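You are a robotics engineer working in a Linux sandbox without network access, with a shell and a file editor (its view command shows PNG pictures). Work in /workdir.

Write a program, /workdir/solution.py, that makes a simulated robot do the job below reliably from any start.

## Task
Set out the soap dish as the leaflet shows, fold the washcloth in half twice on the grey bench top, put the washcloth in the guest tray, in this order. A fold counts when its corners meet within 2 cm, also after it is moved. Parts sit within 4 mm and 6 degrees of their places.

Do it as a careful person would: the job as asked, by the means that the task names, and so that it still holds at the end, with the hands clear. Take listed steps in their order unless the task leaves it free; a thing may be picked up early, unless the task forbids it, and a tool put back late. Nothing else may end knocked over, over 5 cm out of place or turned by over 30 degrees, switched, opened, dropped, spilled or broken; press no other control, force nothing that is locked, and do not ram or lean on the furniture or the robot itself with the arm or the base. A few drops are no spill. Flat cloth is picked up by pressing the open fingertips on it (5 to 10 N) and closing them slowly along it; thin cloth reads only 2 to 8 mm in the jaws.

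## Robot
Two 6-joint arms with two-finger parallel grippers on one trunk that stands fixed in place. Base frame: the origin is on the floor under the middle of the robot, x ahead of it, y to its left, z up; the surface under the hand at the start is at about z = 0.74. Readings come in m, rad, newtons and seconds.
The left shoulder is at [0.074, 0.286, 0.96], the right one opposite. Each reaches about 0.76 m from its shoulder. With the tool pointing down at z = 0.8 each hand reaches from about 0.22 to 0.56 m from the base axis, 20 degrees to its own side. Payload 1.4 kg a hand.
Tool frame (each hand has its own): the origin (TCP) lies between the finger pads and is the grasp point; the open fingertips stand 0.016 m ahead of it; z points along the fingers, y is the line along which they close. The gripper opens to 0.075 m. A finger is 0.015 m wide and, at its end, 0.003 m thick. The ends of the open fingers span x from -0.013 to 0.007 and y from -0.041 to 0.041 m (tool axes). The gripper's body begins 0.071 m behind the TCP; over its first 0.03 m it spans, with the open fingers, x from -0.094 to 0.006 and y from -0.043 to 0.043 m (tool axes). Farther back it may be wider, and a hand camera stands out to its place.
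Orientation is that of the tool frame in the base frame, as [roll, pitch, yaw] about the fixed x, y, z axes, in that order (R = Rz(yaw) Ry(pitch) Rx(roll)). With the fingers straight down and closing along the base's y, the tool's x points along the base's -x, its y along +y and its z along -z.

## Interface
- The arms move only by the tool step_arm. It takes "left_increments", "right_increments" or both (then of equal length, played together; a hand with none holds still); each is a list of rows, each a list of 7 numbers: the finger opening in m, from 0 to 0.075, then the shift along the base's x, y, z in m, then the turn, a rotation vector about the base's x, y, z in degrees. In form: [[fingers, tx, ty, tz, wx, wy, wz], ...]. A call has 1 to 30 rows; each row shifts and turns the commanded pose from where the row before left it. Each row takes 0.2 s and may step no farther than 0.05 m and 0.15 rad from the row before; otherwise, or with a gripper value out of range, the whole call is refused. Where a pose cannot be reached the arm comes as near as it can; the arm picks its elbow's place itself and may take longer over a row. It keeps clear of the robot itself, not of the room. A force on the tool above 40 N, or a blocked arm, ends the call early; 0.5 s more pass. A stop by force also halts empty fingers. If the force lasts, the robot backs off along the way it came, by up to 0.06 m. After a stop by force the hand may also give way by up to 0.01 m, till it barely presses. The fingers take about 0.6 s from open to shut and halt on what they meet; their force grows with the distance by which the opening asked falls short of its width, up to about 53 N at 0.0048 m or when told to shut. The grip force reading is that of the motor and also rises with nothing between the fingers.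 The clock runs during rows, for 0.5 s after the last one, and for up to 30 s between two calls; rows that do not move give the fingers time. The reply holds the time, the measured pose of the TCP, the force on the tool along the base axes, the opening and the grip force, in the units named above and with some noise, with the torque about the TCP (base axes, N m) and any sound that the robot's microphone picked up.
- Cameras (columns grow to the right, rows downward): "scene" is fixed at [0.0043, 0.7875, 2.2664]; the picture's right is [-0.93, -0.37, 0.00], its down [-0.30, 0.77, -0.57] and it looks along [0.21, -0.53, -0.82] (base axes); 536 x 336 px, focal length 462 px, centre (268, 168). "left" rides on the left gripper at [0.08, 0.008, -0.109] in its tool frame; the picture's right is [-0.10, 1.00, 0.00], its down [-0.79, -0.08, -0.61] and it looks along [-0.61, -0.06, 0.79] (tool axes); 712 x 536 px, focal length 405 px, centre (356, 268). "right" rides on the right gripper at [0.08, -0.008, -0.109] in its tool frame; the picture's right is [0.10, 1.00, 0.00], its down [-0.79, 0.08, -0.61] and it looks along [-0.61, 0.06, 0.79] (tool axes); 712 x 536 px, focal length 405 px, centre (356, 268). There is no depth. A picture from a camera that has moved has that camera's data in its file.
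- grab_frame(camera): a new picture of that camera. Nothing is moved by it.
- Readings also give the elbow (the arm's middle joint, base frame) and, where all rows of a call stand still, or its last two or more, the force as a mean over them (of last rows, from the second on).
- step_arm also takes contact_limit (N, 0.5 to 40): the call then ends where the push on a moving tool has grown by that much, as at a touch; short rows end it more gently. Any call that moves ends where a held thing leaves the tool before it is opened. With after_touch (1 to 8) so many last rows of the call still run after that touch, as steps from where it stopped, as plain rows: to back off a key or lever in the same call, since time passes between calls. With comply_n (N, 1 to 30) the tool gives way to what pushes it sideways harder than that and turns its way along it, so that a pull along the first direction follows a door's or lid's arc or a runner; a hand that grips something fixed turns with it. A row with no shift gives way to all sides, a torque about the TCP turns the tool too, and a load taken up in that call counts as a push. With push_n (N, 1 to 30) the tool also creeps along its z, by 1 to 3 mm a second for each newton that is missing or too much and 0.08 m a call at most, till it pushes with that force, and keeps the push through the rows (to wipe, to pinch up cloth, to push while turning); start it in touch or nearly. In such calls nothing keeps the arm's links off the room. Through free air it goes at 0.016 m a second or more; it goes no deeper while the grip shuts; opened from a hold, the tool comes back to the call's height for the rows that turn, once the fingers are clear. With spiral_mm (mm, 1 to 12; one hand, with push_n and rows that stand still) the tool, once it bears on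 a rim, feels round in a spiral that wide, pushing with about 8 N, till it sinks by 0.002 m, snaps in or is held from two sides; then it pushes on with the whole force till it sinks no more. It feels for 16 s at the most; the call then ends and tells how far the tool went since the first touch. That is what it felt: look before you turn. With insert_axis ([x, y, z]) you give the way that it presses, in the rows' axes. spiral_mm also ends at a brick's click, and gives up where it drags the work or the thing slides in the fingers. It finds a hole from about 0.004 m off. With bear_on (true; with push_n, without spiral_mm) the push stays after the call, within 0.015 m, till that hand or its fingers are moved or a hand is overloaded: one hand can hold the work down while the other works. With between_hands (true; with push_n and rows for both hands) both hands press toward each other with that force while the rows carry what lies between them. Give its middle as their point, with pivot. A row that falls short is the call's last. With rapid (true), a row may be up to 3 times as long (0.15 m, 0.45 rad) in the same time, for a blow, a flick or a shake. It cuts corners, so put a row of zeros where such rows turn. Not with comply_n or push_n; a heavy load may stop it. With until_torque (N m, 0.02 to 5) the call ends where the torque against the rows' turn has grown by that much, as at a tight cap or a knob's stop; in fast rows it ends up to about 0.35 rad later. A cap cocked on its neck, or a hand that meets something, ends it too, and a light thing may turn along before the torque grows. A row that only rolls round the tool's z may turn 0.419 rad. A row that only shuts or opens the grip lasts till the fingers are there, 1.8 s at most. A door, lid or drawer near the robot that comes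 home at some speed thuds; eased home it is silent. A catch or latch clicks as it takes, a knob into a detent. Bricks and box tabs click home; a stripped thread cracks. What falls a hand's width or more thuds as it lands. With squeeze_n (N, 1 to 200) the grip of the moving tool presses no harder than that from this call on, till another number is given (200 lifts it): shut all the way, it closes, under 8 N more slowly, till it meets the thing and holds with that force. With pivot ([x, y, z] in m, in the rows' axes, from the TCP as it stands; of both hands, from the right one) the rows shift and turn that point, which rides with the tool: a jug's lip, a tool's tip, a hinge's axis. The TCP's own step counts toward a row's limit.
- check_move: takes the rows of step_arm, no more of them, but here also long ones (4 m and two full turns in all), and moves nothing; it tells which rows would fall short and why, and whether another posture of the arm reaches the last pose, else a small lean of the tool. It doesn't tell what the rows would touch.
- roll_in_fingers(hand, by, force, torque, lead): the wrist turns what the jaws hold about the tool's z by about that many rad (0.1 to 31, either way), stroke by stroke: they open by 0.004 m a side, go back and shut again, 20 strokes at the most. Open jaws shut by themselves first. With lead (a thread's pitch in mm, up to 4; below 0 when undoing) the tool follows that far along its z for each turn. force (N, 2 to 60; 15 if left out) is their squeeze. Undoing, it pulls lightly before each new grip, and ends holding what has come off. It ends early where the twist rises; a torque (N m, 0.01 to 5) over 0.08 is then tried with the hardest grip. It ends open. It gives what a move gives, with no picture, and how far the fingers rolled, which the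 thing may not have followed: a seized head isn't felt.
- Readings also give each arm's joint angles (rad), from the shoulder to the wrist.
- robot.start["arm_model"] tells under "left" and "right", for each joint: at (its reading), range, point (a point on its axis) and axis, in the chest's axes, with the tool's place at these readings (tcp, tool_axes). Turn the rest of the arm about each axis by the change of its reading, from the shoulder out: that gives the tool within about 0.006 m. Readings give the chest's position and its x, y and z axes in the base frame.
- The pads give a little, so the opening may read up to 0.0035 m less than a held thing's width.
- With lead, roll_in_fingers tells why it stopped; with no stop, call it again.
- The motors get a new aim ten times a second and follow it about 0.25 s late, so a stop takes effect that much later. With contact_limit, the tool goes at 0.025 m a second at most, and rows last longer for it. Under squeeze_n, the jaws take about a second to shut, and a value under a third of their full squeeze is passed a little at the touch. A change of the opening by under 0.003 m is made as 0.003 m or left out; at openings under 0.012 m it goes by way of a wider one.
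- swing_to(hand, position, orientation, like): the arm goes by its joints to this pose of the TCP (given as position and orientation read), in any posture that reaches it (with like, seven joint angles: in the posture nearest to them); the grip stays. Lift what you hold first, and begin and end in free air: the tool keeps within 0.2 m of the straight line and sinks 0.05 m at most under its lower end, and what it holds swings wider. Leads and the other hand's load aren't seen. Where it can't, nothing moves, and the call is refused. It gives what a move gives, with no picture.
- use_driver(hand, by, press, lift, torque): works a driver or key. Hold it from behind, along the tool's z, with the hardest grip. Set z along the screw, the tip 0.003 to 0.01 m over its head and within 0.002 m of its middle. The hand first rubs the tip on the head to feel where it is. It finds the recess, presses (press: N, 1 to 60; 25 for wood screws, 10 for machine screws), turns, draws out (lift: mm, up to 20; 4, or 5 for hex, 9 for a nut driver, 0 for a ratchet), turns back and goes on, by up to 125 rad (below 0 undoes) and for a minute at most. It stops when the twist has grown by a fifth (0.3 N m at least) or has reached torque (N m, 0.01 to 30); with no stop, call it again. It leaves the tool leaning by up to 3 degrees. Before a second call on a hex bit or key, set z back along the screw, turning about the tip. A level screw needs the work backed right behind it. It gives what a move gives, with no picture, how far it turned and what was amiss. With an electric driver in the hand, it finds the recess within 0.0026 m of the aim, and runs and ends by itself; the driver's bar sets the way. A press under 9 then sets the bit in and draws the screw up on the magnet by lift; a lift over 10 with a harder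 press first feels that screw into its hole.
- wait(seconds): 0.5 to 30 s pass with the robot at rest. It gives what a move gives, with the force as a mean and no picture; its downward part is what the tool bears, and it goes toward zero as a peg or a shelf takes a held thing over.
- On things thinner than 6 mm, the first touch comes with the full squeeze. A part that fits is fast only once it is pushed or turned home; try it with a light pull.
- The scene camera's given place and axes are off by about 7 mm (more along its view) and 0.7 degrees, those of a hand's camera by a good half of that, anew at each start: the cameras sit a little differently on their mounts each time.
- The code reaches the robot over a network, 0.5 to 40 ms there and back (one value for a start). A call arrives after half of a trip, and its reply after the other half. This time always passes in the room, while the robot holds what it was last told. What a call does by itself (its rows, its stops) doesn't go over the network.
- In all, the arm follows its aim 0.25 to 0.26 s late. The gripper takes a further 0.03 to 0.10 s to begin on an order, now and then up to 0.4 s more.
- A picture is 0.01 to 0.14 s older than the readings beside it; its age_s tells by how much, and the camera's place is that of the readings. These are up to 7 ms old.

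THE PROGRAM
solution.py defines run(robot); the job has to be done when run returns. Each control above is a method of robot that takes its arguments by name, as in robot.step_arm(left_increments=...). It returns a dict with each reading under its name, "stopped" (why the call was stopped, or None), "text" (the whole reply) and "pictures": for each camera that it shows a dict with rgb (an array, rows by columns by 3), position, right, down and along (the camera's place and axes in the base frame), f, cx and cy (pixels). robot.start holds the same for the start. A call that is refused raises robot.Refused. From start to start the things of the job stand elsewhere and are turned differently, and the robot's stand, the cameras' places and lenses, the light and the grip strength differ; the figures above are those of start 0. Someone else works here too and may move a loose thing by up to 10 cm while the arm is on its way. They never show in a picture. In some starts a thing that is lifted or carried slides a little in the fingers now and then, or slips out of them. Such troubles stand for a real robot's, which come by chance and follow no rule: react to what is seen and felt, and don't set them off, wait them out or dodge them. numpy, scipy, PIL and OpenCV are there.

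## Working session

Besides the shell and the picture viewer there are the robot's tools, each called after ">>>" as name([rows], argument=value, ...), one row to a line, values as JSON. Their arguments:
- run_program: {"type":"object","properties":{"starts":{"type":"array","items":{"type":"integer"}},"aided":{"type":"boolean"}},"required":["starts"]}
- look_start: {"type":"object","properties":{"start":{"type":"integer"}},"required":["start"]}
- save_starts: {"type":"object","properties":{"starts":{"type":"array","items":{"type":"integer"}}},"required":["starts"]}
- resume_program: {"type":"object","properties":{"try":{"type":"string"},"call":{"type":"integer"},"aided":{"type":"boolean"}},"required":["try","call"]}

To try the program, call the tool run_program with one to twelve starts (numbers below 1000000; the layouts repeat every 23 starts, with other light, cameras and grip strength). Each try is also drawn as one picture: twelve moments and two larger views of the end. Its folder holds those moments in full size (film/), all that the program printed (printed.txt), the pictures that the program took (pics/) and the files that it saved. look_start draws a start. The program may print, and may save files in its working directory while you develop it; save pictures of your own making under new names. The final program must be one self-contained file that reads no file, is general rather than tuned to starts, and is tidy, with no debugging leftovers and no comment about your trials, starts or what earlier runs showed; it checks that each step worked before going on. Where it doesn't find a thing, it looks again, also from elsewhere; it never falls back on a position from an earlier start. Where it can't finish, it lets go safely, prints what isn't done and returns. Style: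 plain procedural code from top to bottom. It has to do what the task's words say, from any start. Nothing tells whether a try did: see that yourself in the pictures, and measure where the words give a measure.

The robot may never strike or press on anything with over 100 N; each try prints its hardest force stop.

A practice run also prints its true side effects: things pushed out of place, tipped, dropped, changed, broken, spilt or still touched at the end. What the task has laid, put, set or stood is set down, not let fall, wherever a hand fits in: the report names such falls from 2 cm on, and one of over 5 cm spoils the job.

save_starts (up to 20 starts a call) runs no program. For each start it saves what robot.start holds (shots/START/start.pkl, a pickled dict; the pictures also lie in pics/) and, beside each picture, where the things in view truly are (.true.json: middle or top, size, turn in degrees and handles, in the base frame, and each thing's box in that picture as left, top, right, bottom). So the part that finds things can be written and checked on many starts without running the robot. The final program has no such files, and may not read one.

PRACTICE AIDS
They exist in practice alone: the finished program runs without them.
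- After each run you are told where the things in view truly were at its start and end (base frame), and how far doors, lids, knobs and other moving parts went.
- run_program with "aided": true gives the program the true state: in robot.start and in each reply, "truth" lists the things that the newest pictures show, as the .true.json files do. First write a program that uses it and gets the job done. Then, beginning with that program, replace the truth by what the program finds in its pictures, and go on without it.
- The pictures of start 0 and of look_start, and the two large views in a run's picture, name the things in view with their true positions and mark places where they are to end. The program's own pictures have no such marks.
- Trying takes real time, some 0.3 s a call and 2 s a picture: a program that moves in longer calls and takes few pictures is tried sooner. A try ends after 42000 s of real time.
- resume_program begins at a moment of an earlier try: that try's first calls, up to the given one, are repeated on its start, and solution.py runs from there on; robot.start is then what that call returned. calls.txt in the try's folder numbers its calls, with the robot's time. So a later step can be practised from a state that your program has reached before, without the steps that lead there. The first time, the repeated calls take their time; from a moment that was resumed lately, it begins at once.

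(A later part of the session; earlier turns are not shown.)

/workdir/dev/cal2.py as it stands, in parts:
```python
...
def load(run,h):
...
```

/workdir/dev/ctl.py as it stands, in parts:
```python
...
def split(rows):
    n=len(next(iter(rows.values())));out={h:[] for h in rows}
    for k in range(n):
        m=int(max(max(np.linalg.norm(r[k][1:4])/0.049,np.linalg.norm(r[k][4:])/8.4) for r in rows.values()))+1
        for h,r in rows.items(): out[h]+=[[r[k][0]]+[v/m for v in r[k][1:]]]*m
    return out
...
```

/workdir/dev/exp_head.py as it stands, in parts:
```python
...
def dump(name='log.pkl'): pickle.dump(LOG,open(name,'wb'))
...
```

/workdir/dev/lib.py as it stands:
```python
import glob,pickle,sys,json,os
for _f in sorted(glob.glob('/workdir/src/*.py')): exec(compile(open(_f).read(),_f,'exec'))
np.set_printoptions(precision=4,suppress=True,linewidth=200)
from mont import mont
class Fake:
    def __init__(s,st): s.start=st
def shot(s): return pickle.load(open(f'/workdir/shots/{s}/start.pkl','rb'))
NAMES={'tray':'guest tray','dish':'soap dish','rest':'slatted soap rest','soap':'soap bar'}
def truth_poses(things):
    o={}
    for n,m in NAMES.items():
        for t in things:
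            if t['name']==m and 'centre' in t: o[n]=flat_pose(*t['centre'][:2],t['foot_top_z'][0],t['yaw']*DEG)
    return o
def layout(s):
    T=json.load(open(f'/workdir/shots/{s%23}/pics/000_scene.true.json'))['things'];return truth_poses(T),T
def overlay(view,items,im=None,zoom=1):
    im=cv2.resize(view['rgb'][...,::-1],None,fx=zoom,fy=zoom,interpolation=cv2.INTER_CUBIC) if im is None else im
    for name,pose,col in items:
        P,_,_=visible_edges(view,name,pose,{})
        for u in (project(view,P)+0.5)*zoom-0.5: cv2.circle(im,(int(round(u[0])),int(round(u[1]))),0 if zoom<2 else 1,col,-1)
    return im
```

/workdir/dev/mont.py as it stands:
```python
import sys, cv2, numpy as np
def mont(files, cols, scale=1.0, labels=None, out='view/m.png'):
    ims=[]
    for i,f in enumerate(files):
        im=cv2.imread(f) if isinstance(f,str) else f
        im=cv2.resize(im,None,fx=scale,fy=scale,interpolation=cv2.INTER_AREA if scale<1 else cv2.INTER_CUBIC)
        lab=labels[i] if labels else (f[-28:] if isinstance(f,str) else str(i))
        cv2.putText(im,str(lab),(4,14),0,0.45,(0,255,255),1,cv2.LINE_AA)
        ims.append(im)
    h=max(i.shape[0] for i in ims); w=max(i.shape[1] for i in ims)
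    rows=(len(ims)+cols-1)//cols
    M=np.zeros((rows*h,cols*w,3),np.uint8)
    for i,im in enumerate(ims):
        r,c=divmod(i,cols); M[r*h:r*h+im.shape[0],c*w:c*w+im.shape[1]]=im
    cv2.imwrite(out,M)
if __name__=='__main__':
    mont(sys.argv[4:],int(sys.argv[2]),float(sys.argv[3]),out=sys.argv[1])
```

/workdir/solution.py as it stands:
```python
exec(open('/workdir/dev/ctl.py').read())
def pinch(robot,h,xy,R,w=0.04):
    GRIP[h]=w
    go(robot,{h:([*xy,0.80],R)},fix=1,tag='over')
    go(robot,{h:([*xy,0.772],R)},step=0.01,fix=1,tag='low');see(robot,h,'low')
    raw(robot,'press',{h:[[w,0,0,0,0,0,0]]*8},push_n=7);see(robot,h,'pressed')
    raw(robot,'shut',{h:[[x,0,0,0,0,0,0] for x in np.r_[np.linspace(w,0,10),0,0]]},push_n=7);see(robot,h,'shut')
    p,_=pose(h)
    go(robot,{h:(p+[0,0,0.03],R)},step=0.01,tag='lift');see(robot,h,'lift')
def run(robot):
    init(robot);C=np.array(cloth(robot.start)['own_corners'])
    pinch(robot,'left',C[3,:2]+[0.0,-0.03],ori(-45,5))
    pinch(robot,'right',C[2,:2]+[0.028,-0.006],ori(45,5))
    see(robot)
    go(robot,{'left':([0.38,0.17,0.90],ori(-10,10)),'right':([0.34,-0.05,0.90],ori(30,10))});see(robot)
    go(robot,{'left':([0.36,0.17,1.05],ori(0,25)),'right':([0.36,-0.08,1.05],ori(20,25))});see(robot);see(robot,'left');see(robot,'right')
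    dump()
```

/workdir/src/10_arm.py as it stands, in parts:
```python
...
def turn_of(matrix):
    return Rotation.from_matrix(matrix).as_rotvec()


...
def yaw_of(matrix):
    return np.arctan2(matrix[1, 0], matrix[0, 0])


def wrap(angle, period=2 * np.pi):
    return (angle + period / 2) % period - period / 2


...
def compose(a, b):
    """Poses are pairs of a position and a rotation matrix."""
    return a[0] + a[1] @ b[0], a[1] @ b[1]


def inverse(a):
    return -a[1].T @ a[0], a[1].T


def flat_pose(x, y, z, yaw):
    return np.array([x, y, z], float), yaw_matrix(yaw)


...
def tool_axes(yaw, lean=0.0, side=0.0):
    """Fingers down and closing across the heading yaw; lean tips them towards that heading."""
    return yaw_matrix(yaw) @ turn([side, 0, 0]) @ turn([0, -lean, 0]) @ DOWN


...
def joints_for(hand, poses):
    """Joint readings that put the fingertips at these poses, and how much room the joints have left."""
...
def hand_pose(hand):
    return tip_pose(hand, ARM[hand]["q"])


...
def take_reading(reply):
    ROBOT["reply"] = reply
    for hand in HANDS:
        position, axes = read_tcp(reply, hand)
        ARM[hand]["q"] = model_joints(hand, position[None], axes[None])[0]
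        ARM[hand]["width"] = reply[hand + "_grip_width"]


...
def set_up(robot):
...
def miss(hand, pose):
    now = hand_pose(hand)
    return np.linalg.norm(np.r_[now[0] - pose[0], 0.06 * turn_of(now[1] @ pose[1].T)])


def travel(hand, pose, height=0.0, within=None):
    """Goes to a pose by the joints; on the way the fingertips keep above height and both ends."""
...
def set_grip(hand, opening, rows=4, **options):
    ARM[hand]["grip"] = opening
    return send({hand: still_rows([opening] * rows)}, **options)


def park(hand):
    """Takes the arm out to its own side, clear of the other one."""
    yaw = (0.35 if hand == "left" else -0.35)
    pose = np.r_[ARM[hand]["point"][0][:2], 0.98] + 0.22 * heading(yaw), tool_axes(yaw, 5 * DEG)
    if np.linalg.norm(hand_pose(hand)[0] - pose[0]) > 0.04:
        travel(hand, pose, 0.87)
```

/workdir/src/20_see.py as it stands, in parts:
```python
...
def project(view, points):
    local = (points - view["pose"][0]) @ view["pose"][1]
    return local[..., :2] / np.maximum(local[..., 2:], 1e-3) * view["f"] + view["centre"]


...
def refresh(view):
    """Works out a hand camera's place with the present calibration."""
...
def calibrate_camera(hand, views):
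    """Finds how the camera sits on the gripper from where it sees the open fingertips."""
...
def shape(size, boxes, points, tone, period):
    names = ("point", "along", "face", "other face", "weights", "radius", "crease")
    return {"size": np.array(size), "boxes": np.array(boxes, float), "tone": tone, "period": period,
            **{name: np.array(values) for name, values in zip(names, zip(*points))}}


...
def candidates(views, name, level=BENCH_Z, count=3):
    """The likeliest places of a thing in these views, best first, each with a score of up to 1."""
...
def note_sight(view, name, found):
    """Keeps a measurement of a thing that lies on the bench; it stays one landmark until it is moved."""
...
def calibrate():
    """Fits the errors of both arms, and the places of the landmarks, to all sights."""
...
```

View /workdir/start0/pics/000_scene.png

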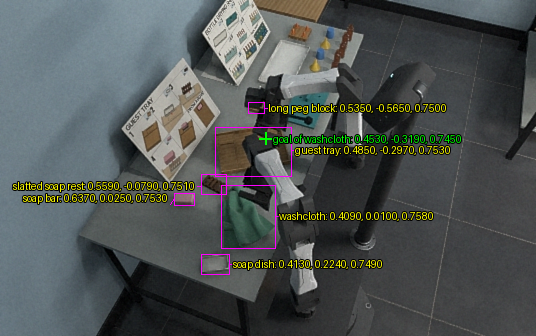

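```bash
cd /workdir; cat shots/0/pics/000_scene.true.json | head -c 5000; echo; ls runs/004_start0/pics runs/005_start5 runs/007_start5 runs/007_start5/pics; cat runs/007_start5/calls.txt | head -30
```

```text
{"time_s": 0.0, "things": [{"name": "guest tray", "centre": [0.485, -0.297, 0.753], "size": [0.206, 0.284, 0.026], "yaw": -57.0, "tilt": 0, "foot_top_z": [0.74, 0.766], "box": [215, 127, 291, 176]}, {"name": "soap dish", "centre": [0.413, 0.224, 0.749], "size": [0.095, 0.058, 0.018], "yaw": -151.0, "tilt": 0, "foot_top_z": [0.74, 0.758], "box": [201, 254, 229, 274]}, {"name": "slatted soap rest", "centre": [0.559, -0.079, 0.751], "size": [0.084, 0.047, 0.022], "yaw": -10.0, "tilt": 0, "foot_top_z": [0.74, 0.762], "box": [201, 174, 226, 194]}, {"name": "soap bar", "centre": [0.637, 0.025, 0.753], "size": [0.074, 0.042, 0.026], "yaw": 18.0, "tilt": 0, "foot_top_z": [0.74, 0.766], "box": [174, 193, 194, 205]}, {"name": "washcloth", "centre": [0.409, 0.01, 0.758], "corners": [[0.474, -0.097, 0.762], [0.49, 0.003, 0.758], [0.412, 0.153, 0.744], [0.267, 0.005, 0.746]], "top_z": 0.794, "own_corners": [[0.441, 0.012, 0.743], [0.488, -0.087, 0.743], [0.267, 0.005, 0.746], [0.412, 0.153, 0.744]], "lies_open": 0.43, "box": [221, 185, 275, 248]}, {"name": "grey bench top", "top": [0.585, -0.45, 0.74], "size": [1.48, 0.68], "yaw": -90.0}, {"name": "guest tray", "top": [0.453, -0.319, 0.745], "size": [0.194, 0.194], "yaw": -57.0}, {"name": "long peg", "centre": [0.505, -0.517, 0.783], "size": [0.023, 0.023, 0.069], "yaw": -90.0, "tilt": 0, "foot_top_z": [0.749, 0.818]}, {"name": "long peg", "centre": [0.505, -0.565, 0.783], "size": [0.023, 0.023, 0.069], "yaw": -90.0, "tilt": 0, "foot_top_z": [0.749, 0.818]}, {"name": "long peg", "centre": [0.565, -0.541, 0.783], "size": [0.023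, 0.023, 0.069], "yaw": -90.0, "tilt": 0, "foot_top_z": [0.749, 0.818]}, {"name": "long peg block", "centre": [0.535, -0.565, 0.75], "size": [0.136, 0.1, 0.02], "yaw": -90.0, "tilt": 0, "foot_top_z": [0.74, 0.76], "box": [248, 102, 264, 113]}]}
runs/004_start0/pics:
000_left.json
000_left.png
000_right.json
000_right.png
000_scene.json
000_scene.png
004_right.json
004_right.png
007_right.json
007_right.png
009_right.json
009_right.png
011_right.json
011_right.png
013_right.json
013_right.png
016_right.json
016_right.png
018_right.json
018_right.png
021_left.json
021_left.png
024_left.json
024_left.png
026_left.json
026_left.png
028_left.json
028_left.png
030_left.json
030_left.png
031_scene.json
031_scene.png

runs/005_start5:
cal.pkl
calls.txt
film
film.png
log.pkl
pics
printed.txt
solution.py

runs/007_start5:
calls.txt
dbg.txt
film
film.png
pics
printed.txt
solution.py

runs/007_start5/pics:
000_left.json
000_left.png
000_right.json
000_right.png
000_scene.json
000_scene.png
1 2.0 s step_arm
2 2.9 s step_arm
3 3.8 s step_arm
4 4.7 s step_arm
5 5.7 s step_arm
6 6.6 s step_arm
7 7.5 s step_arm
8 8.4 s step_arm
9 9.3 s step_arm
10 10.3 s step_arm
11 11.2 s step_arm
12 12.1 s step_arm
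13 13.0 s step_arm
14 13.9 s step_arm
15 14.9 s step_arm
16 15.8 s step_arm
17 16.7 s step_arm
18 17.6 s step_arm
19 18.7 s step_arm
20 19.7 s step_arm
21 20.6 s step_arm
22 21.5 s step_arm
23 22.4 s step_arm
24 23.3 s step_arm
25 24.3 s step_arm
26 25.2 s step_arm
27 26.1 s step_arm
28 27.0 s step_arm
29 28.0 s step_arm
30 28.9 s step_arm
```

```bash
cd /workdir; cat > dev/hooks.py <<'EOF'
# ---------------- dev hooks (never in the final file)
import pickle, os, time, json, traceback
np.set_printoptions(precision=4, suppress=True, linewidth=220)
_LOG = open('dbg.txt', 'w')
_T0 = time.process_time()
def dbg(*a):
    n = ROBOT['link'].n if ROBOT else 0
    print(f'[{n}]', *[(f'{x:.4f}' if isinstance(x, (float, np.floating)) else x) for x in a], file=_LOG, flush=True)
def ps(p): return f'({p[0][0]:.4f} {p[0][1]:.4f} {p[0][2]:.4f} | {yaw_of(p[1])/DEG:.1f})'
class Proxy:
    def __init__(s, robot, n=0):
        s.r = robot; s.start = robot.start; s.Refused = robot.Refused; s.n = n; s.truth = {}; s.note(robot.start)
    def note(s, r):
        for t in r.get('truth') or []:
            s.truth[t['name'] + ('' if 'centre' in t else ' top')] = t
    def __getattr__(s, name):
        f = getattr(s.r, name)
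        def g(**k):
            r = f(**k); s.n += 1; s.note(r)
            if r.get('stopped') or 'out of reach' in r.get('text', ''):
                dbg('STOP', r.get('stopped'), r['text'][:260].replace('\n', ' '))
            for line in r.get('text', '').split('\n'):
                if 'heard' in line.lower() or 'sound' in line.lower() or 'thud' in line.lower(): dbg('SOUND', line[:200])
            return r
        return g
_NAMES = {'tray': 'guest tray', 'dish': 'soap dish', 'rest': 'slatted soap rest', 'soap': 'soap bar'}
def true_pose(n):
    t = ROBOT['link'].truth.get(_NAMES[n])
    return t and flat_pose(*t['centre'][:2], t['foot_top_z'][0], t['yaw'] * DEG)
def true_cloth():
    t = ROBOT['link'].truth.get('washcloth')
    return t and np.array(t['own_corners'])
_VIEWS = []
_look = look
def look(camera):
    v = _look(camera); L = ROBOT['link']
    _VIEWS.append({'n': L.n, 'camera': camera, 'q': v.get('q'), 'width': v.get('width'), 'f': v['f'], 'centre': v['centre'], 'pose': v['pose'],
                   'truth': dict(L.truth), 'error': {h: ARM[h]['error'] for h in HANDS}, 'mount': {h: ARM[h]['camera'] for h in HANDS},
                   'qs': {h: ARM[h]['q'] for h in HANDS}, 'widths': {h: ARM[h]['width'] for h in HANDS},
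                   'things': {k: t.get('pose') for k, t in THINGS.items()}, 'bench': dict(BENCH)})
    v['n'] = L.n
    pickle.dump((ARM, _VIEWS), open('views.pkl', 'wb'))
    return v
def checkpoint(name):
    L = ROBOT['link']
    set_grip('left', ARM['left']['grip'], 1)
    pickle.dump((ARM, THINGS, SIGHTS, BENCH, L.n, L.truth), open(f'state_{name}.pkl', 'wb'))
    dbg('CHECKPOINT', name, 'call', L.n, 'cpu', time.process_time() - _T0)
def restore(robot, path):
    a, t, s, b, n, truth = pickle.load(open(path, 'rb'))
    ARM.update(a); THINGS.update(t); SIGHTS.extend(s); BENCH.update(b)
    ROBOT['link'] = Proxy(robot, n); ROBOT['link'].truth = truth | ROBOT['link'].truth
    take_reading(robot.start)
_run = globals().get('run')
def run(robot):
    _run(Proxy(robot))
EOF
cat > dev/build.py <<'EOF'
import sys,glob,re
# usage: build.py            -> final solution.py ;  build.py hook.py -> dev solution.py
src=''.join(open(f).read() for f in sorted(glob.glob('/workdir/src/*.py')))
if len(sys.argv)>1:
    src+='\n\n'+open('/workdir/dev/hooks.py').read()+''.join('\n'+open(f).read() for f in sys.argv[1:] if f!='-')
else:
    src=''.join(l for l in src.splitlines(True) if not re.match(r'\s*(dbg|checkpoint)\(',l))
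compile(src,'solution.py','exec')
open('/workdir/solution.py','w').write(src)
EOF
cat > src/30_survey.py <<'EOF'


# ------------------------------------------------------------------ looking round

def bearing(hand, point):
    away = point - ARM[hand]["point"][0]
    return np.arctan2(away[1], away[0])


def view_pose(hand, target, distance, axes, above):
    """The pose from which the camera sees the target at this angle above its axis."""
    place, camera_axes = ARM[hand]["camera"]
    return target - axes @ (distance * camera_axes @ [0, -np.sin(above), np.cos(above)] + place), axes


def go_look(hand, target, distance, swing=0.0, lean=-15 * DEG, side=0.0, above=6 * DEG, floor=0.85):
    """Takes a picture of the target from the free pose in reach that is most like the one asked."""
    costs, poses = [], []
    for farther in (0, -0.03, 0.04, 0.08, 0.13, 0.2, 0.3):
        for share in (1, 0.75, 0.5, 0.25, 0):
            for more in np.arange(-20, 56, 5) * DEG:
                axes = tool_axes(bearing(hand, target) + swing * share, lean + more, side * share)
                pose = view_pose(hand, target, distance + farther, axes, above)
                if pose[0][2] >= floor and 0.16 < pose[0][0] < 0.57 and -27 * DEG < lean + more < 35 * DEG:
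                    costs.append((farther / 0.06) ** 2 + ((1 - share) / 0.4) ** 2 + (more / (15 * DEG)) ** 2)
                    poses.append(pose)
    if not poses:
        return None
    costs = np.where(joints_for(hand, poses)[1] > 0.03, costs, np.inf)
    if np.isinf(costs.min()):
        return None
    travel(hand, poses[costs.argmin()], 0.86)
    return still_look(hand)


def still_look(hand):
    """A picture from the hand's camera once the arm has come to rest."""
    for _ in range(3):
        before = hand_pose(hand)
        set_grip(hand, ARM[hand]["grip"], 1)
        dbg("settle", miss(hand, before))
        if miss(hand, before) < 0.0005:
            break
    return look(hand)
EOF
cat > dev/e1.py <<'EOF'
def run(robot):
    set_up(Proxy(robot))
    park('left'); park('right')
    look('scene')
    for hand in HANDS: still_look(hand)
    tray=true_pose('tray')
    for hand in ('right','left'):
        for d,sw,le,si in [(0.30,0,-15,0),(0.28,50,-20,0),(0.30,45,10,12),(0.26,0,10,-15),(0.28,-50,0,0),(0.33,-40,-25,12)]:
            v=go_look(hand,tray[0],d,sw*DEG,le*DEG,si*DEG)
            dbg(hand,'tray',v and ps(v['hand']))
        for name in PARTS:
            p=true_pose(name)
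            if p is None: continue
            for d,sw,le in [(0.22,0,-15),(0.19,45,-5)]:
                v=go_look(hand,p[0],d,sw*DEG,le*DEG,floor=0.81)
                dbg(hand,name,v and ps(v['hand']))
        c=np.array(ROBOT['link'].truth['washcloth']['centre'])
        v=go_look(hand,c,0.36,0,-25*DEG)
        dbg(hand,'cloth',v and ps(v['hand']))
        park(hand)
EOF
python3 dev/build.py dev/e1.py
```

```text
(no output)
```

>>> run_program(starts=[0,6,14], aided=true)

```text
start 0: the program ran to its end; ended at 140 s after 91 calls; force stops 0; side effects: none; picture: runs/009_start0/film.png
truly, at the start (base frame, m): guest tray middle [0.485, -0.297, 0.753], turned -57.0 degrees; soap dish middle [0.413, 0.224, 0.749], turned -151.0 degrees; slatted soap rest middle [0.559, -0.079, 0.751], turned -10.0 degrees; soap bar middle [0.637, 0.025, 0.753], turned 18.0 degrees; washcloth middle [0.409, 0.01, 0.758], its own corners [[0.441, 0.012, 0.743], [0.488, -0.087, 0.743], [0.267, 0.005, 0.746], [0.412, 0.153, 0.744]], 43% lying open; grey bench top top [0.585, -0.45, 0.74], turned -90.0 degrees; guest tray top [0.453, -0.319, 0.745], turned -57.0 degrees; long peg middle [0.505, -0.517, 0.783], turned -90.0 degrees; long peg middle [0.505, -0.565, 0.783], turned -90.0 degrees; long peg middle [0.565, -0.541, 0.783], turned -90.0 degrees; long peg block middle [0.535, -0.565, 0.75], turned -90.0 degrees
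truly, at the end (base frame, m): guest tray middle [0.485, -0.297, 0.753], turned -57.0 degrees; soap dish middle [0.413, 0.224, 0.749], turned -151.0 degrees; slatted soap rest middle [0.559, -0.079, 0.751], turned -10.0 degrees; soap bar middle [0.637, 0.025, 0.753], turned 18.0 degrees; washcloth middle [0.409, 0.01, 0.758], its own corners [[0.441, 0.012, 0.743], [0.488, -0.087, 0.743], [0.267, 0.005, 0.746], [0.412, 0.153, 0.744]], 43% lying open; grey bench top top [0.585, -0.45, 0.74], turned -90.0 degrees; guest tray top [0.453, -0.319, 0.745], turned -57.0 degrees; long peg middle [0.505, -0.517, 0.783], turned -90.0 degrees; peg deck middle [0.35, -0.645, 0.762], turned -90.0 degrees; long peg middle [0.505, -0.565, 0.783], turned -90.0 degrees; long peg middle [0.505, -0.613, 0.783], turned -90.0 degrees; long peg middle [0.565, -0.541, 0.783], turned -90.0 degrees; long peg block middle [0.535, -0.565, 0.75], turned -90.0 degrees; long peg middle [0.565, -0.589, 0.783], turned -90.0 degrees

start 6: the program ran to its end; ended at 143 s after 89 calls; force stops 0; side effects: none; picture: runs/009_start6/film.png
truly, at the start (base frame, m): guest tray middle [0.505, -0.268, 0.753], turned -175.0 degrees; soap dish middle [0.364, 0.247, 0.749], turned -97.0 degrees; slatted soap rest middle [0.587, 0.1, 0.751], turned 71.0 degrees; soap bar middle [0.491, 0.258, 0.753], turned -36.0 degrees; washcloth middle [0.451, 0.018, 0.758], its own corners [[0.475, 0.025, 0.743], [0.539, -0.063, 0.743], [0.318, 0.022, 0.743], [0.462, 0.163, 0.744]], 44% lying open; grey bench top top [0.635, -0.4, 0.74], turned -90.0 degrees; guest tray top [0.502, -0.229, 0.745], turned -175.0 degrees
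truly, at the end (base frame, m): guest tray middle [0.505, -0.268, 0.753], turned -175.0 degrees; slatted soap rest middle [0.587, 0.1, 0.751], turned 71.0 degrees; soap bar middle [0.491, 0.258, 0.753], turned -36.0 degrees; washcloth middle [0.451, 0.018, 0.758], its own corners [[0.475, 0.025, 0.743], [0.539, -0.063, 0.743], [0.318, 0.022, 0.743], [0.462, 0.163, 0.744]], 44% lying open; grey bench top top [0.635, -0.4, 0.74], turned -90.0 degrees; guest tray top [0.502, -0.229, 0.745], turned -175.0 degrees; peg deck middle [0.4, -0.595, 0.762], turned -90.0 degrees; long peg middle [0.555, -0.467, 0.783], turned -90.0 degrees; long peg middle [0.555, -0.515, 0.783], turned -90.0 degrees; long peg middle [0.555, -0.563, 0.783], turned -90.0 degrees; long peg block middle [0.585, -0.515, 0.75], turned -90.0 degrees; long peg middle [0.615, -0.491, 0.783], turned -90.0 degrees; long peg middle [0.615, -0.539, 0.783], turned -90.0 degrees

start 14: the program ran to its end; ended at 136 s after 90 calls; force stops 0; side effects: none; picture: runs/009_start14/film.png
truly, at the start (base frame, m): guest tray middle [0.504, -0.275, 0.753], turned 107.0 degrees; soap dish middle [0.595, 0.124, 0.749], turned -88.0 degrees; slatted soap rest middle [0.472, 0.2, 0.751], turned 160.0 degrees; soap bar middle [0.607, -0.031, 0.753], turned -177.0 degrees; washcloth middle [0.439, -0.006, 0.759], its own corners [[0.461, -0.001, 0.743], [0.522, -0.101, 0.743], [0.325, 0.009, 0.743], [0.47, 0.132, 0.744]], 39% lying open; grey bench top top [0.635, -0.45, 0.74], turned -90.0 degrees; guest tray top [0.541, -0.264, 0.745], turned 107.0 degrees
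truly, at the end (base frame, m): guest tray middle [0.504, -0.275, 0.753], turned 107.0 degrees; soap dish middle [0.595, 0.124, 0.749], turned -88.0 degrees; slatted soap rest middle [0.472, 0.2, 0.751], turned 160.0 degrees; soap bar middle [0.607, -0.031, 0.753], turned -177.0 degrees; washcloth middle [0.439, -0.006, 0.759], its own corners [[0.461, -0.001, 0.743], [0.522, -0.101, 0.743], [0.325, 0.009, 0.743], [0.47, 0.132, 0.744]], 39% lying open; grey bench top top [0.635, -0.45, 0.74], turned -90.0 degrees; guest tray top [0.541, -0.264, 0.745], turned 107.0 degrees; peg deck middle [0.4, -0.645, 0.762], turned -90.0 degrees; long peg middle [0.555, -0.517, 0.783], turned -90.0 degrees; long peg middle [0.555, -0.565, 0.783], turned -90.0 degrees; long peg middle [0.555, -0.613, 0.783], turned -90.0 degrees; long peg middle [0.615, -0.541, 0.783], turned -90.0 degrees; long peg block middle [0.585, -0.565, 0.75], turned -90.0 degrees
```

```bash
cd /workdir; head -70 runs/009_start0/dbg.txt; python3 dev/mont.py view/m.png 6 0.42 $(ls runs/009_start0/pics/*.png | tail -n +4)
```

```text
[4] settle 0.0001
[6] settle 0.0001
[9] settle 0.0001
[10] right tray (0.4328 -0.3051 0.8774 | -179.8)
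[12] settle 0.0004
[13] right tray (0.4680 -0.3274 0.8634 | -129.8)
[15] settle 0.0002
[16] right tray (0.4446 -0.3815 0.8529 | -135.9)
[18] settle 0.0000
[19] right tray (0.3841 -0.2771 0.8478 | -177.7)
[21] settle 0.0002
[22] right tray (0.4378 -0.2493 0.8523 | 130.0)
[24] settle 0.0001
[25] right tray (0.4407 -0.3070 0.8824 | 144.7)
[27] settle 0.0026
[28] settle 0.0001
[29] right dish (0.3604 0.1296 0.8463 | -124.0)
[31] settle 0.0000
[32] right dish (0.3980 0.1313 0.8124 | -101.5)
[34] settle 0.0004
[35] right rest (0.5020 -0.1102 0.8270 | -156.5)
[37] settle 0.0001
[38] right rest (0.5251 -0.1380 0.8393 | -122.2)
[40] settle 0.0001
[41] right soap (0.5384 -0.0390 0.8312 | -150.8)
[43] settle 0.0001
[44] right soap (0.5626 -0.0812 0.8553 | -127.8)
[46] settle 0.0001
[47] right cloth (0.3351 -0.0693 0.9359 | -138.8)
[50] settle 0.0001
[51] left tray (0.3856 -0.1327 0.8709 | 125.4)
[53] settle 0.0001
[54] left tray (0.3636 -0.1715 0.8555 | 137.6)
[56] settle 0.0010
[57] settle 0.0001
[58] left tray (0.3136 -0.1885 0.8481 | 144.0)
[60] settle 0.0006
[61] settle 0.0001
[62] left tray (0.4079 -0.1047 0.8618 | 132.4)
[64] settle 0.0001
[65] left tray (0.4299 -0.1316 0.8612 | 112.9)
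[67] settle 0.0001
[68] left tray (0.4863 -0.1131 0.8681 | 79.8)
[70] settle 0.0001
[71] left dish (0.4020 0.2306 0.8114 | 167.7)
[73] settle 0.0003
[74] left dish (0.3828 0.2092 0.8148 | -147.0)
[76] settle 0.0001
[77] left rest (0.4770 -0.0076 0.8480 | 142.7)
[79] settle 0.0011
[80] settle 0.0000
[81] left rest (0.4645 -0.0679 0.8143 | 176.6)
[83] settle 0.0003
[84] left soap (0.5417 0.0789 0.8442 | 154.6)
[86] settle 0.0004
[87] left soap (0.5439 0.0349 0.8172 | 176.9)
[89] settle 0.0001
[90] left cloth (0.3542 0.0658 0.9229 | 140.5)
```

View /workdir/view/m.png

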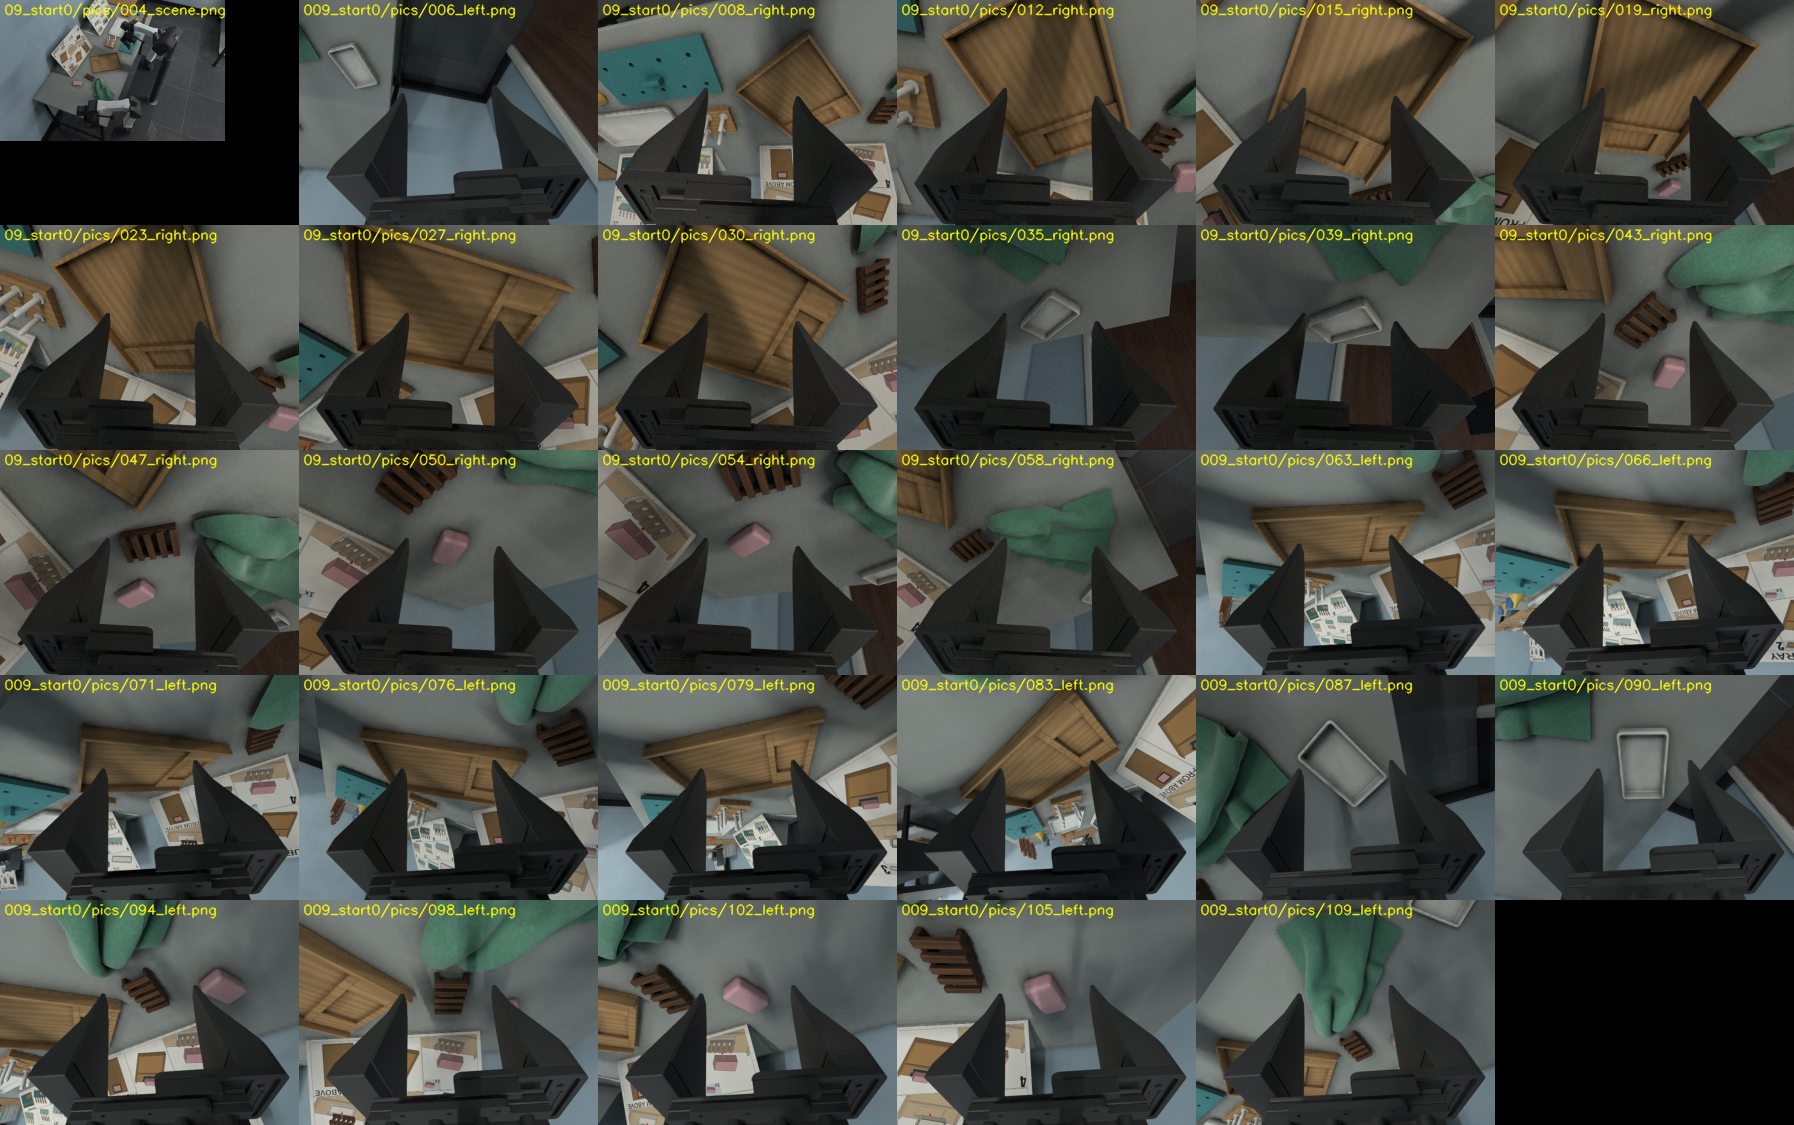

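```bash
cd /workdir; cat >> dev/lib.py <<'EOF'
def dbg(*a): print(*[(f'{x:.4f}' if isinstance(x,(float,np.floating)) else x) for x in a])
def checkpoint(n): pass
def ps(p): return f'({p[0][0]:.4f} {p[0][1]:.4f} {p[0][2]:.4f} | {yaw_of(p[1])/DEG:.1f})'
def load_run(run,fresh=True):
    d=f'/workdir/runs/{run}'
    arm,vs=pickle.load(open(d+'/views.pkl','rb'))
    ARM.clear();ARM.update(arm);THINGS.clear();SIGHTS.clear()
    files=[f for f in sorted(glob.glob(d+'/pics/*.png')) if not os.path.basename(f).startswith('000')]
    out=[]
    for v,f in zip(vs,files):
        assert f.endswith(v['camera']+'.png'),(f,v['camera'])
        rgb=cv2.imread(f)[...,::-1].copy()
        w=dict(v,rgb=rgb,file=f,log=np.log(cv2.GaussianBlur(rgb.astype(np.float32),(0,0),0.8)+6))
        w['true']=truth_poses(list(v['truth'].values()))
        if v['camera'] in HANDS:
            h=v['camera']; ARM[h]['error']=v['error'][h]; ARM[h]['camera']=v['mount'][h]; refresh(w)
        else: w['blind']=np.zeros(rgb.shape[:2],bool)
        out.append(w)
    return out
def use(v):
    for h in HANDS: ARM[h]['error']=v['error'][h]; ARM[h]['camera']=v['mount'][h]; ARM[h]['q']=v['qs'][h]; ARM[h]['width']=v['widths'][h]
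    BENCH.update(v.get('bench',{}))
EOF
cat > dev/t1.py <<'EOF'
from lib import *
import time
run=sys.argv[1]
V=load_run(run)
for h in HANDS:
    m0=ARM[h]['camera']
    ok=calibrate_camera(h,[v for v in V if v['camera']==h][:7])
    print(h,ok,(ARM[h]['camera'][0]-m0[0])*1000,turn_of(m0[1].T@ARM[h]['camera'][1])/DEG)
for v in V:
    if v['camera'] in HANDS: refresh(v)
ims=[];lab=[]
WIDE=np.array([0.02,0.02,0.015,4*DEG,4*DEG,6*DEG])
for v in V[2:9]+V[16:22]:
    t=time.time()
    c=candidates([v],'tray',count=1)[0]
    best=None
    for flip in (0,np.pi):
        g=compose(c[1],flat_pose(0,0,0,flip))
        f=fit(v,'tray',g,WIDE,0.02)
        if f and (best is None or f['share']>best['share']): best=f
        print(v['n'],'%.2f'%c[0],f and ('%.2f'%f['share'],f['count'],ps(f['pose'])),end='  ')
    print('%.2fs'%(time.time()-t))
    ims.append(overlay(v,[('tray',best['pose'],(0,255,0))]));lab.append('%d %.2f'%(v['n'],best['share']))
print(ps(V[3]['true']['tray']))
mont(ims[:12],4,0.66,lab,'/workdir/view/m.png')
EOF
cd dev; python3 t1.py 009_start0
```

```text
left True [-1.5414 -0.4523 -0.5665] [-0.    -0.     0.324]
right True [-0.7356 -3.0977  2.663 ] [ 0.     -0.     -0.2675]
7 0.63 ('0.59', 480, '(0.4848 -0.2899 0.7323 | 120.2)')  7 0.63 ('0.86', 445, '(0.4846 -0.2901 0.7322 | -59.8)')  0.82s
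10 0.58 ('0.33', 411, '(0.4721 -0.2988 0.7318 | 121.2)')  10 0.58 ('0.76', 390, '(0.4767 -0.2939 0.7381 | -60.1)')  0.81s
13 0.52 ('0.47', 350, '(0.4737 -0.2978 0.7407 | 120.1)')  13 0.52 ('0.76', 349, '(0.4770 -0.2963 0.7384 | -60.0)')  0.78s
16 0.47 ('0.27', 409, '(0.4771 -0.2921 0.7328 | 120.5)')  16 0.47 ('0.74', 404, '(0.4827 -0.2928 0.7410 | -60.4)')  0.78s
19 0.50 ('0.42', 417, '(0.4751 -0.3027 0.7272 | 120.4)')  19 0.50 ('0.83', 399, '(0.4789 -0.2992 0.7292 | -59.5)')  0.78s
22 0.58 ('0.57', 403, '(0.4723 -0.3017 0.7315 | 119.8)')  22 0.58 ('0.67', 442, '(0.4781 -0.2965 0.7343 | -60.3)')  0.80s
25 0.62 ('0.40', 400, '(0.4773 -0.2956 0.7358 | 120.6)')  25 0.62 ('0.73', 426, '(0.4802 -0.2922 0.7424 | -60.6)')  0.79s
51 0.52 ('0.41', 435, '(0.4669 -0.3036 0.7272 | 119.4)')  51 0.52 ('0.64', 449, '(0.4747 -0.2985 0.7273 | -60.5)')  0.76s
54 0.51 ('0.50', 458, '(0.4771 -0.3071 0.7194 | 119.5)')  54 0.51 ('0.60', 468, '(0.4780 -0.2963 0.7261 | -60.1)')  0.80s
58 0.43 ('0.27', 479, '(0.4686 -0.2838 0.7198 | 119.6)')  58 0.43 ('0.33', 484, '(0.4668 -0.2733 0.7264 | -60.3)')  0.78s
62 0.40 ('0.40', 434, '(0.4666 -0.2993 0.7394 | 119.3)')  62 0.40 ('0.61', 427, '(0.4763 -0.2985 0.7364 | -60.3)')  0.76s
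65 0.52 ('0.42', 424, '(0.4639 -0.3003 0.7327 | 119.3)')  65 0.52 ('0.68', 454, '(0.4750 -0.2963 0.7309 | -60.4)')  0.76s
68 0.52 ('0.53', 462, '(0.4768 -0.3039 0.7251 | 120.1)')  68 0.52 ('0.60', 480, '(0.4771 -0.2939 0.7327 | -60.3)')  0.78s
(0.4850 -0.2970 0.7400 | -57.0)
```

View /workdir/view/m.png

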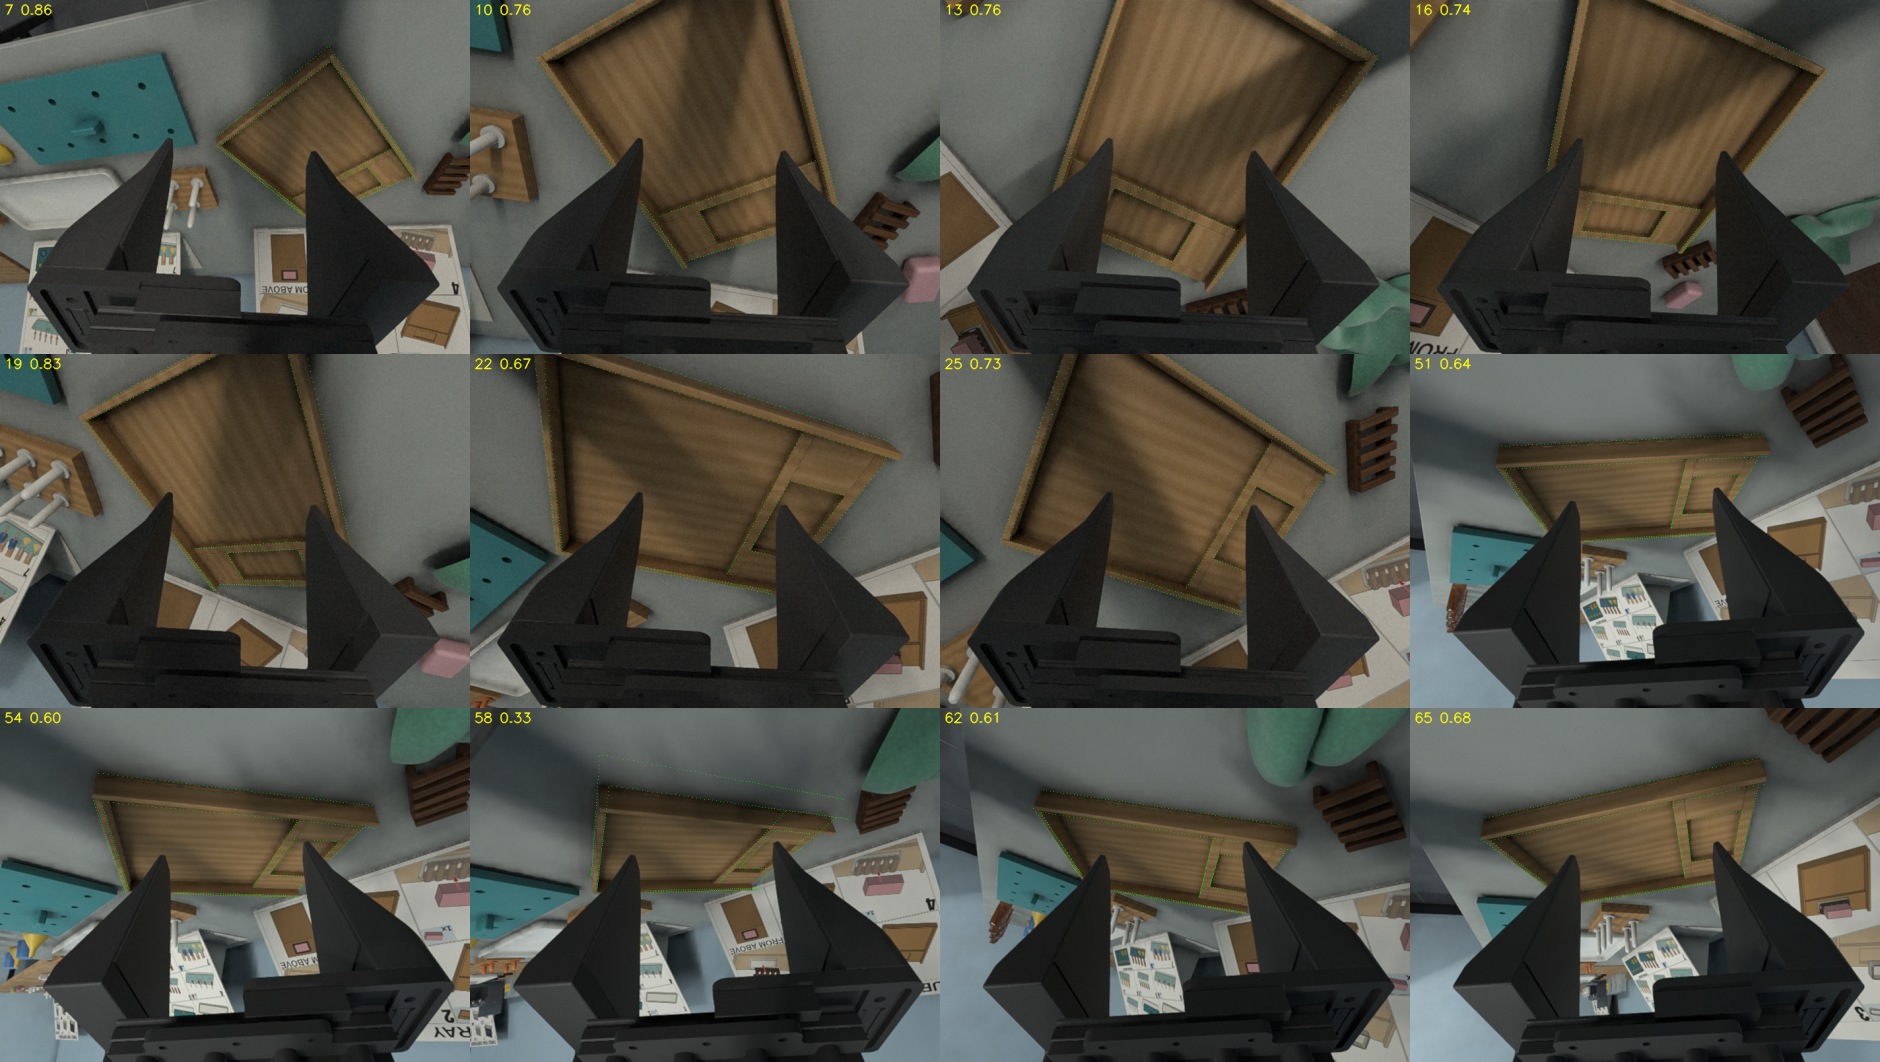

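```bash
cd /workdir/dev; cat > t2.py <<'EOF'
from lib import *
import time
WIDE=np.array([0.02,0.02,0.015,4*DEG,4*DEG,6*DEG])
NARROW=np.array([0.004,0.004,0.003,0.7*DEG,0.7*DEG,3*DEG])
def prep(run,verbose=True):
    V=load_run(run)
    for h in HANDS: calibrate_camera(h,[v for v in V if v['camera']==h][:7])
    H=[v for v in V if v['camera'] in HANDS]
    tray=H[2]['true']['tray']
    for v in H:
        refresh(v)
        g=THINGS['tray']['pose'] if 'tray' in THINGS else tray
        f=fit(v,'tray',g,WIDE,0.02)
        if f and f['count']>200 and f['share']>0.5:
            note_sight(v,'tray',f); t=time.time(); calibrate()
            if verbose: print(v['n'],v['camera'],'%.2f'%f['share'],f['count'],ps(f['pose']),'%.2f'%(time.time()-t))
    if verbose:
        print('misfit',np.array([s['misfit'] for s in SIGHTS]).round(1))
        for h in HANDS: e=ARM[h]['error'];print(h,(e[:6]/DEG).round(1),(e[6:9]*1000).round(1),(e[9:11]/DEG).round(1),(e[11:14]*1000).round(1),(e[14:17]/DEG).round(1),e[17:])
        print(ps(THINGS['tray']['pose']),ps(tray))
    for v in H: refresh(v)
    return H
if __name__=='__main__':
    H=prep(sys.argv[1])
    T=H[-1]['true']
    fix=compose(THINGS['tray']['pose'],inverse(T['tray']))
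    ims=[];lab=[]
    for name in PARTS:
        g=compose(fix,T[name])
        for v in H:
            d=np.linalg.norm(v['pose'][0]-g[0])
            if d>0.36: continue
            f=fit(v,name,g,NARROW,0.008)
            if not f: continue
            c=candidates([v],name,count=2)
            e=compose(inverse(g),f['pose'])
            print(name,v['n'],v['camera'],'d %.2f'%d,'%.2f'%f['share'],f['count'],(e[0]*1000).round(1),(turn_of(e[1])/DEG).round(1),'cand %.2f err %.3f %.0f 2nd %.2f'%(c[0][0],np.linalg.norm(c[0][1][0]-g[0]),wrap(yaw_of(c[0][1][1])-yaw_of(g[1]),np.pi)/DEG,c[1][0]))
            if d<0.26:
                u=project(v,g[0]+0.01*UP).astype(int); im=overlay(v,[(name,f['pose'],(0,255,0))],zoom=3)
                im=cv2.copyMakeBorder(im,400,400,400,400,0); ims.append(np.clip(im[400+u[1]*3-270:400+u[1]*3+270,400+u[0]*3-300:400+u[0]*3+300]*1.3,0,255).astype(np.uint8));lab.append('%s %d'%(name,v['n']))
    mont(ims[:12],4,0.75,lab,'/workdir/view/m.png')
EOF
python3 t2.py 009_start0
```

```text
7 right 0.84 445 (0.4847 -0.2900 0.7322 | -59.8) 0.00
10 right 0.74 390 (0.4888 -0.3032 0.7450 | -59.6) 0.01
13 right 0.77 349 (0.4957 -0.3028 0.7406 | -57.0) 0.01
16 right 0.75 404 (0.5009 -0.3046 0.7408 | -57.3) 0.01
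19 right 0.82 399 (0.5027 -0.3028 0.7400 | -57.0) 0.01
22 right 0.67 442 (0.4982 -0.3053 0.7398 | -57.6) 0.02
25 right 0.74 426 (0.4955 -0.3060 0.7405 | -57.8) 0.02
62 left 0.61 427 (0.4763 -0.2986 0.7363 | -60.3) 0.02
65 left 0.66 454 (0.4955 -0.3029 0.7368 | -57.7) 0.02
68 left 0.59 480 (0.4982 -0.3005 0.7394 | -57.7) 0.03
81 left 0.70 257 (0.4980 -0.2996 0.7375 | -57.4) 0.04
misfit [3.6 2.5 1.8 1.6 0.9 1.1 2.4 2.5 3.4 0.6 1. ]
left [ 0.3 -0.6 -0.  -1.6  2.3  1.7] [-0.6 -3.  -3.7] [-0. -0.] [-0.2  0.3  0.7] [-0.2 -0.1 -0.5] [-0.0049 -0.    ]
right [ 0.2  0.5 -0.1 -3.   2.  -2.1] [0.6 3.  6.1] [-0.  -0.1] [ 0.4 -1.2 -0.3] [-0.1 -0.1 -0.3] [ 0.0023 -0.0015]
(0.4978 -0.3017 0.7400 | -57.5) (0.4850 -0.2970 0.7400 | -57.0)
dish 29 right d 0.29 0.41 107 [-3.3  4.4  2.1] [0.1 0.5 0.3] cand 0.50 err 0.008 1 2nd 0.20
dish 32 right d 0.26 0.73 107 [-2.8 -4.7  4.7] [-0.7  0.2  0.4] cand 0.35 err 0.010 1 2nd 0.19
dish 71 left d 0.22 0.96 95 [  6.8 -10.9  -2.1] [ 0.4 -0.2  0.8] cand 0.55 err 0.013 1 2nd 0.25
dish 74 left d 0.23 0.86 86 [ 5.8 -8.3 -3.5] [ 0.1 -0.4  0.6] cand 0.62 err 0.011 1 2nd 0.30
dish 90 left d 0.35 0.19 62 [ 1.1 -0.8 -0.2] [0.  0.  0.4] cand 0.33 err 0.381 61 2nd 0.32
rest 22 right d 0.32 0.96 23 [1.4 1.2 0.3] [-0.   0.1  0. ] cand 0.38 err 0.296 16 2nd 0.35
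rest 35 right d 0.26 0.34 145 [1.2 0.7 4.5] [ 0.  -0.6 -0.1] cand 0.64 err 0.004 4 2nd 0.35
rest 38 right d 0.27 0.37 145 [ 2.2  4.  -2.4] [-0.4  0.3  0.2] cand 0.64 err 0.002 -2 2nd 0.32
rest 41 right d 0.22 0.43 111 [1.4 4.6 0. ] [-0.1 -0.2  0.6] cand 0.57 err 0.009 -2 2nd 0.27
rest 44 right d 0.24 0.24 125 [-0.7  4.2 -1.3] [-0.3  0.   0.7] cand 0.51 err 0.008 -2 2nd 0.27
rest 51 left d 0.33 0.54 95 [ 0.4 -0.8 -0.9] [0.1 0.1 0.1] cand 0.59 err 0.002 -2 2nd 0.50
rest 54 left d 0.36 0.60 58 [-0.8  0.9 -0.3] [-0.  -0.   0.5] cand 0.49 err 0.004 4 2nd 0.42
rest 62 left d 0.31 0.40 82 [ 4.9  0.1 -1.2] [0.1 0.1 1.3] cand 0.58 err 0.005 -2 2nd 0.35
rest 65 left d 0.28 0.61 33 [-0.1  0.5  0.4] [ 0.1 -0.   0.6] cand 0.48 err 0.098 40 2nd 0.40
rest 77 left d 0.31 0.48 83 [-1.8  1.6  0.3] [-0.   0.1  0. ] cand 0.69 err 0.003 -2 2nd 0.31
rest 81 left d 0.28 0.45 100 [-0.7  3.3 -0.6] [ 0.1 -0.   0.1] cand 0.62 err 0.004 -2 2nd 0.30
rest 84 left d 0.32 0.47 100 [-0.8  2.5 -2.7] [ 0.  -0.2  0.6] cand 0.53 err 0.006 -2 2nd 0.27
rest 87 left d 0.25 0.46 83 [-1.4  4.3  1. ] [-0.2 -0.7 -0.5] cand 0.63 err 0.003 -2 2nd 0.26
soap 35 right d 0.35 0.80 56 [4.  0.8 1.6] [0.  0.1 0.8] cand 0.41 err 0.011 6 2nd 0.23
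soap 38 right d 0.36 0.68 56 [3.8 1.8 0.1] [0.  0.2 0.4] cand 0.51 err 0.003 0 2nd 0.24
soap 41 right d 0.30 0.82 56 [3.5 4.6 2.2] [0.  0.1 0.3] cand 0.45 err 0.006 0 2nd 0.25
soap 44 right d 0.32 0.80 56 [5.  2.8 1. ] [0.  0.2 0.8] cand 0.53 err 0.006 0 2nd 0.22
soap 77 left d 0.33 0.83 48 [ 0.4  2.5 -2.9] [ 0.   0.1 -0.1] cand 0.40 err 0.011 0 2nd 0.23
soap 84 left d 0.31 0.82 56 [ 2.1  5.  -2.9] [ 0.1 -0.1  0. ] cand 0.54 err 0.007 0 2nd 0.22
soap 87 left d 0.28 0.88 56 [ 1.3  4.9 -1. ] [-0.1  0.  -0.3] cand 0.47 err 0.007 -6 2nd 0.23
```

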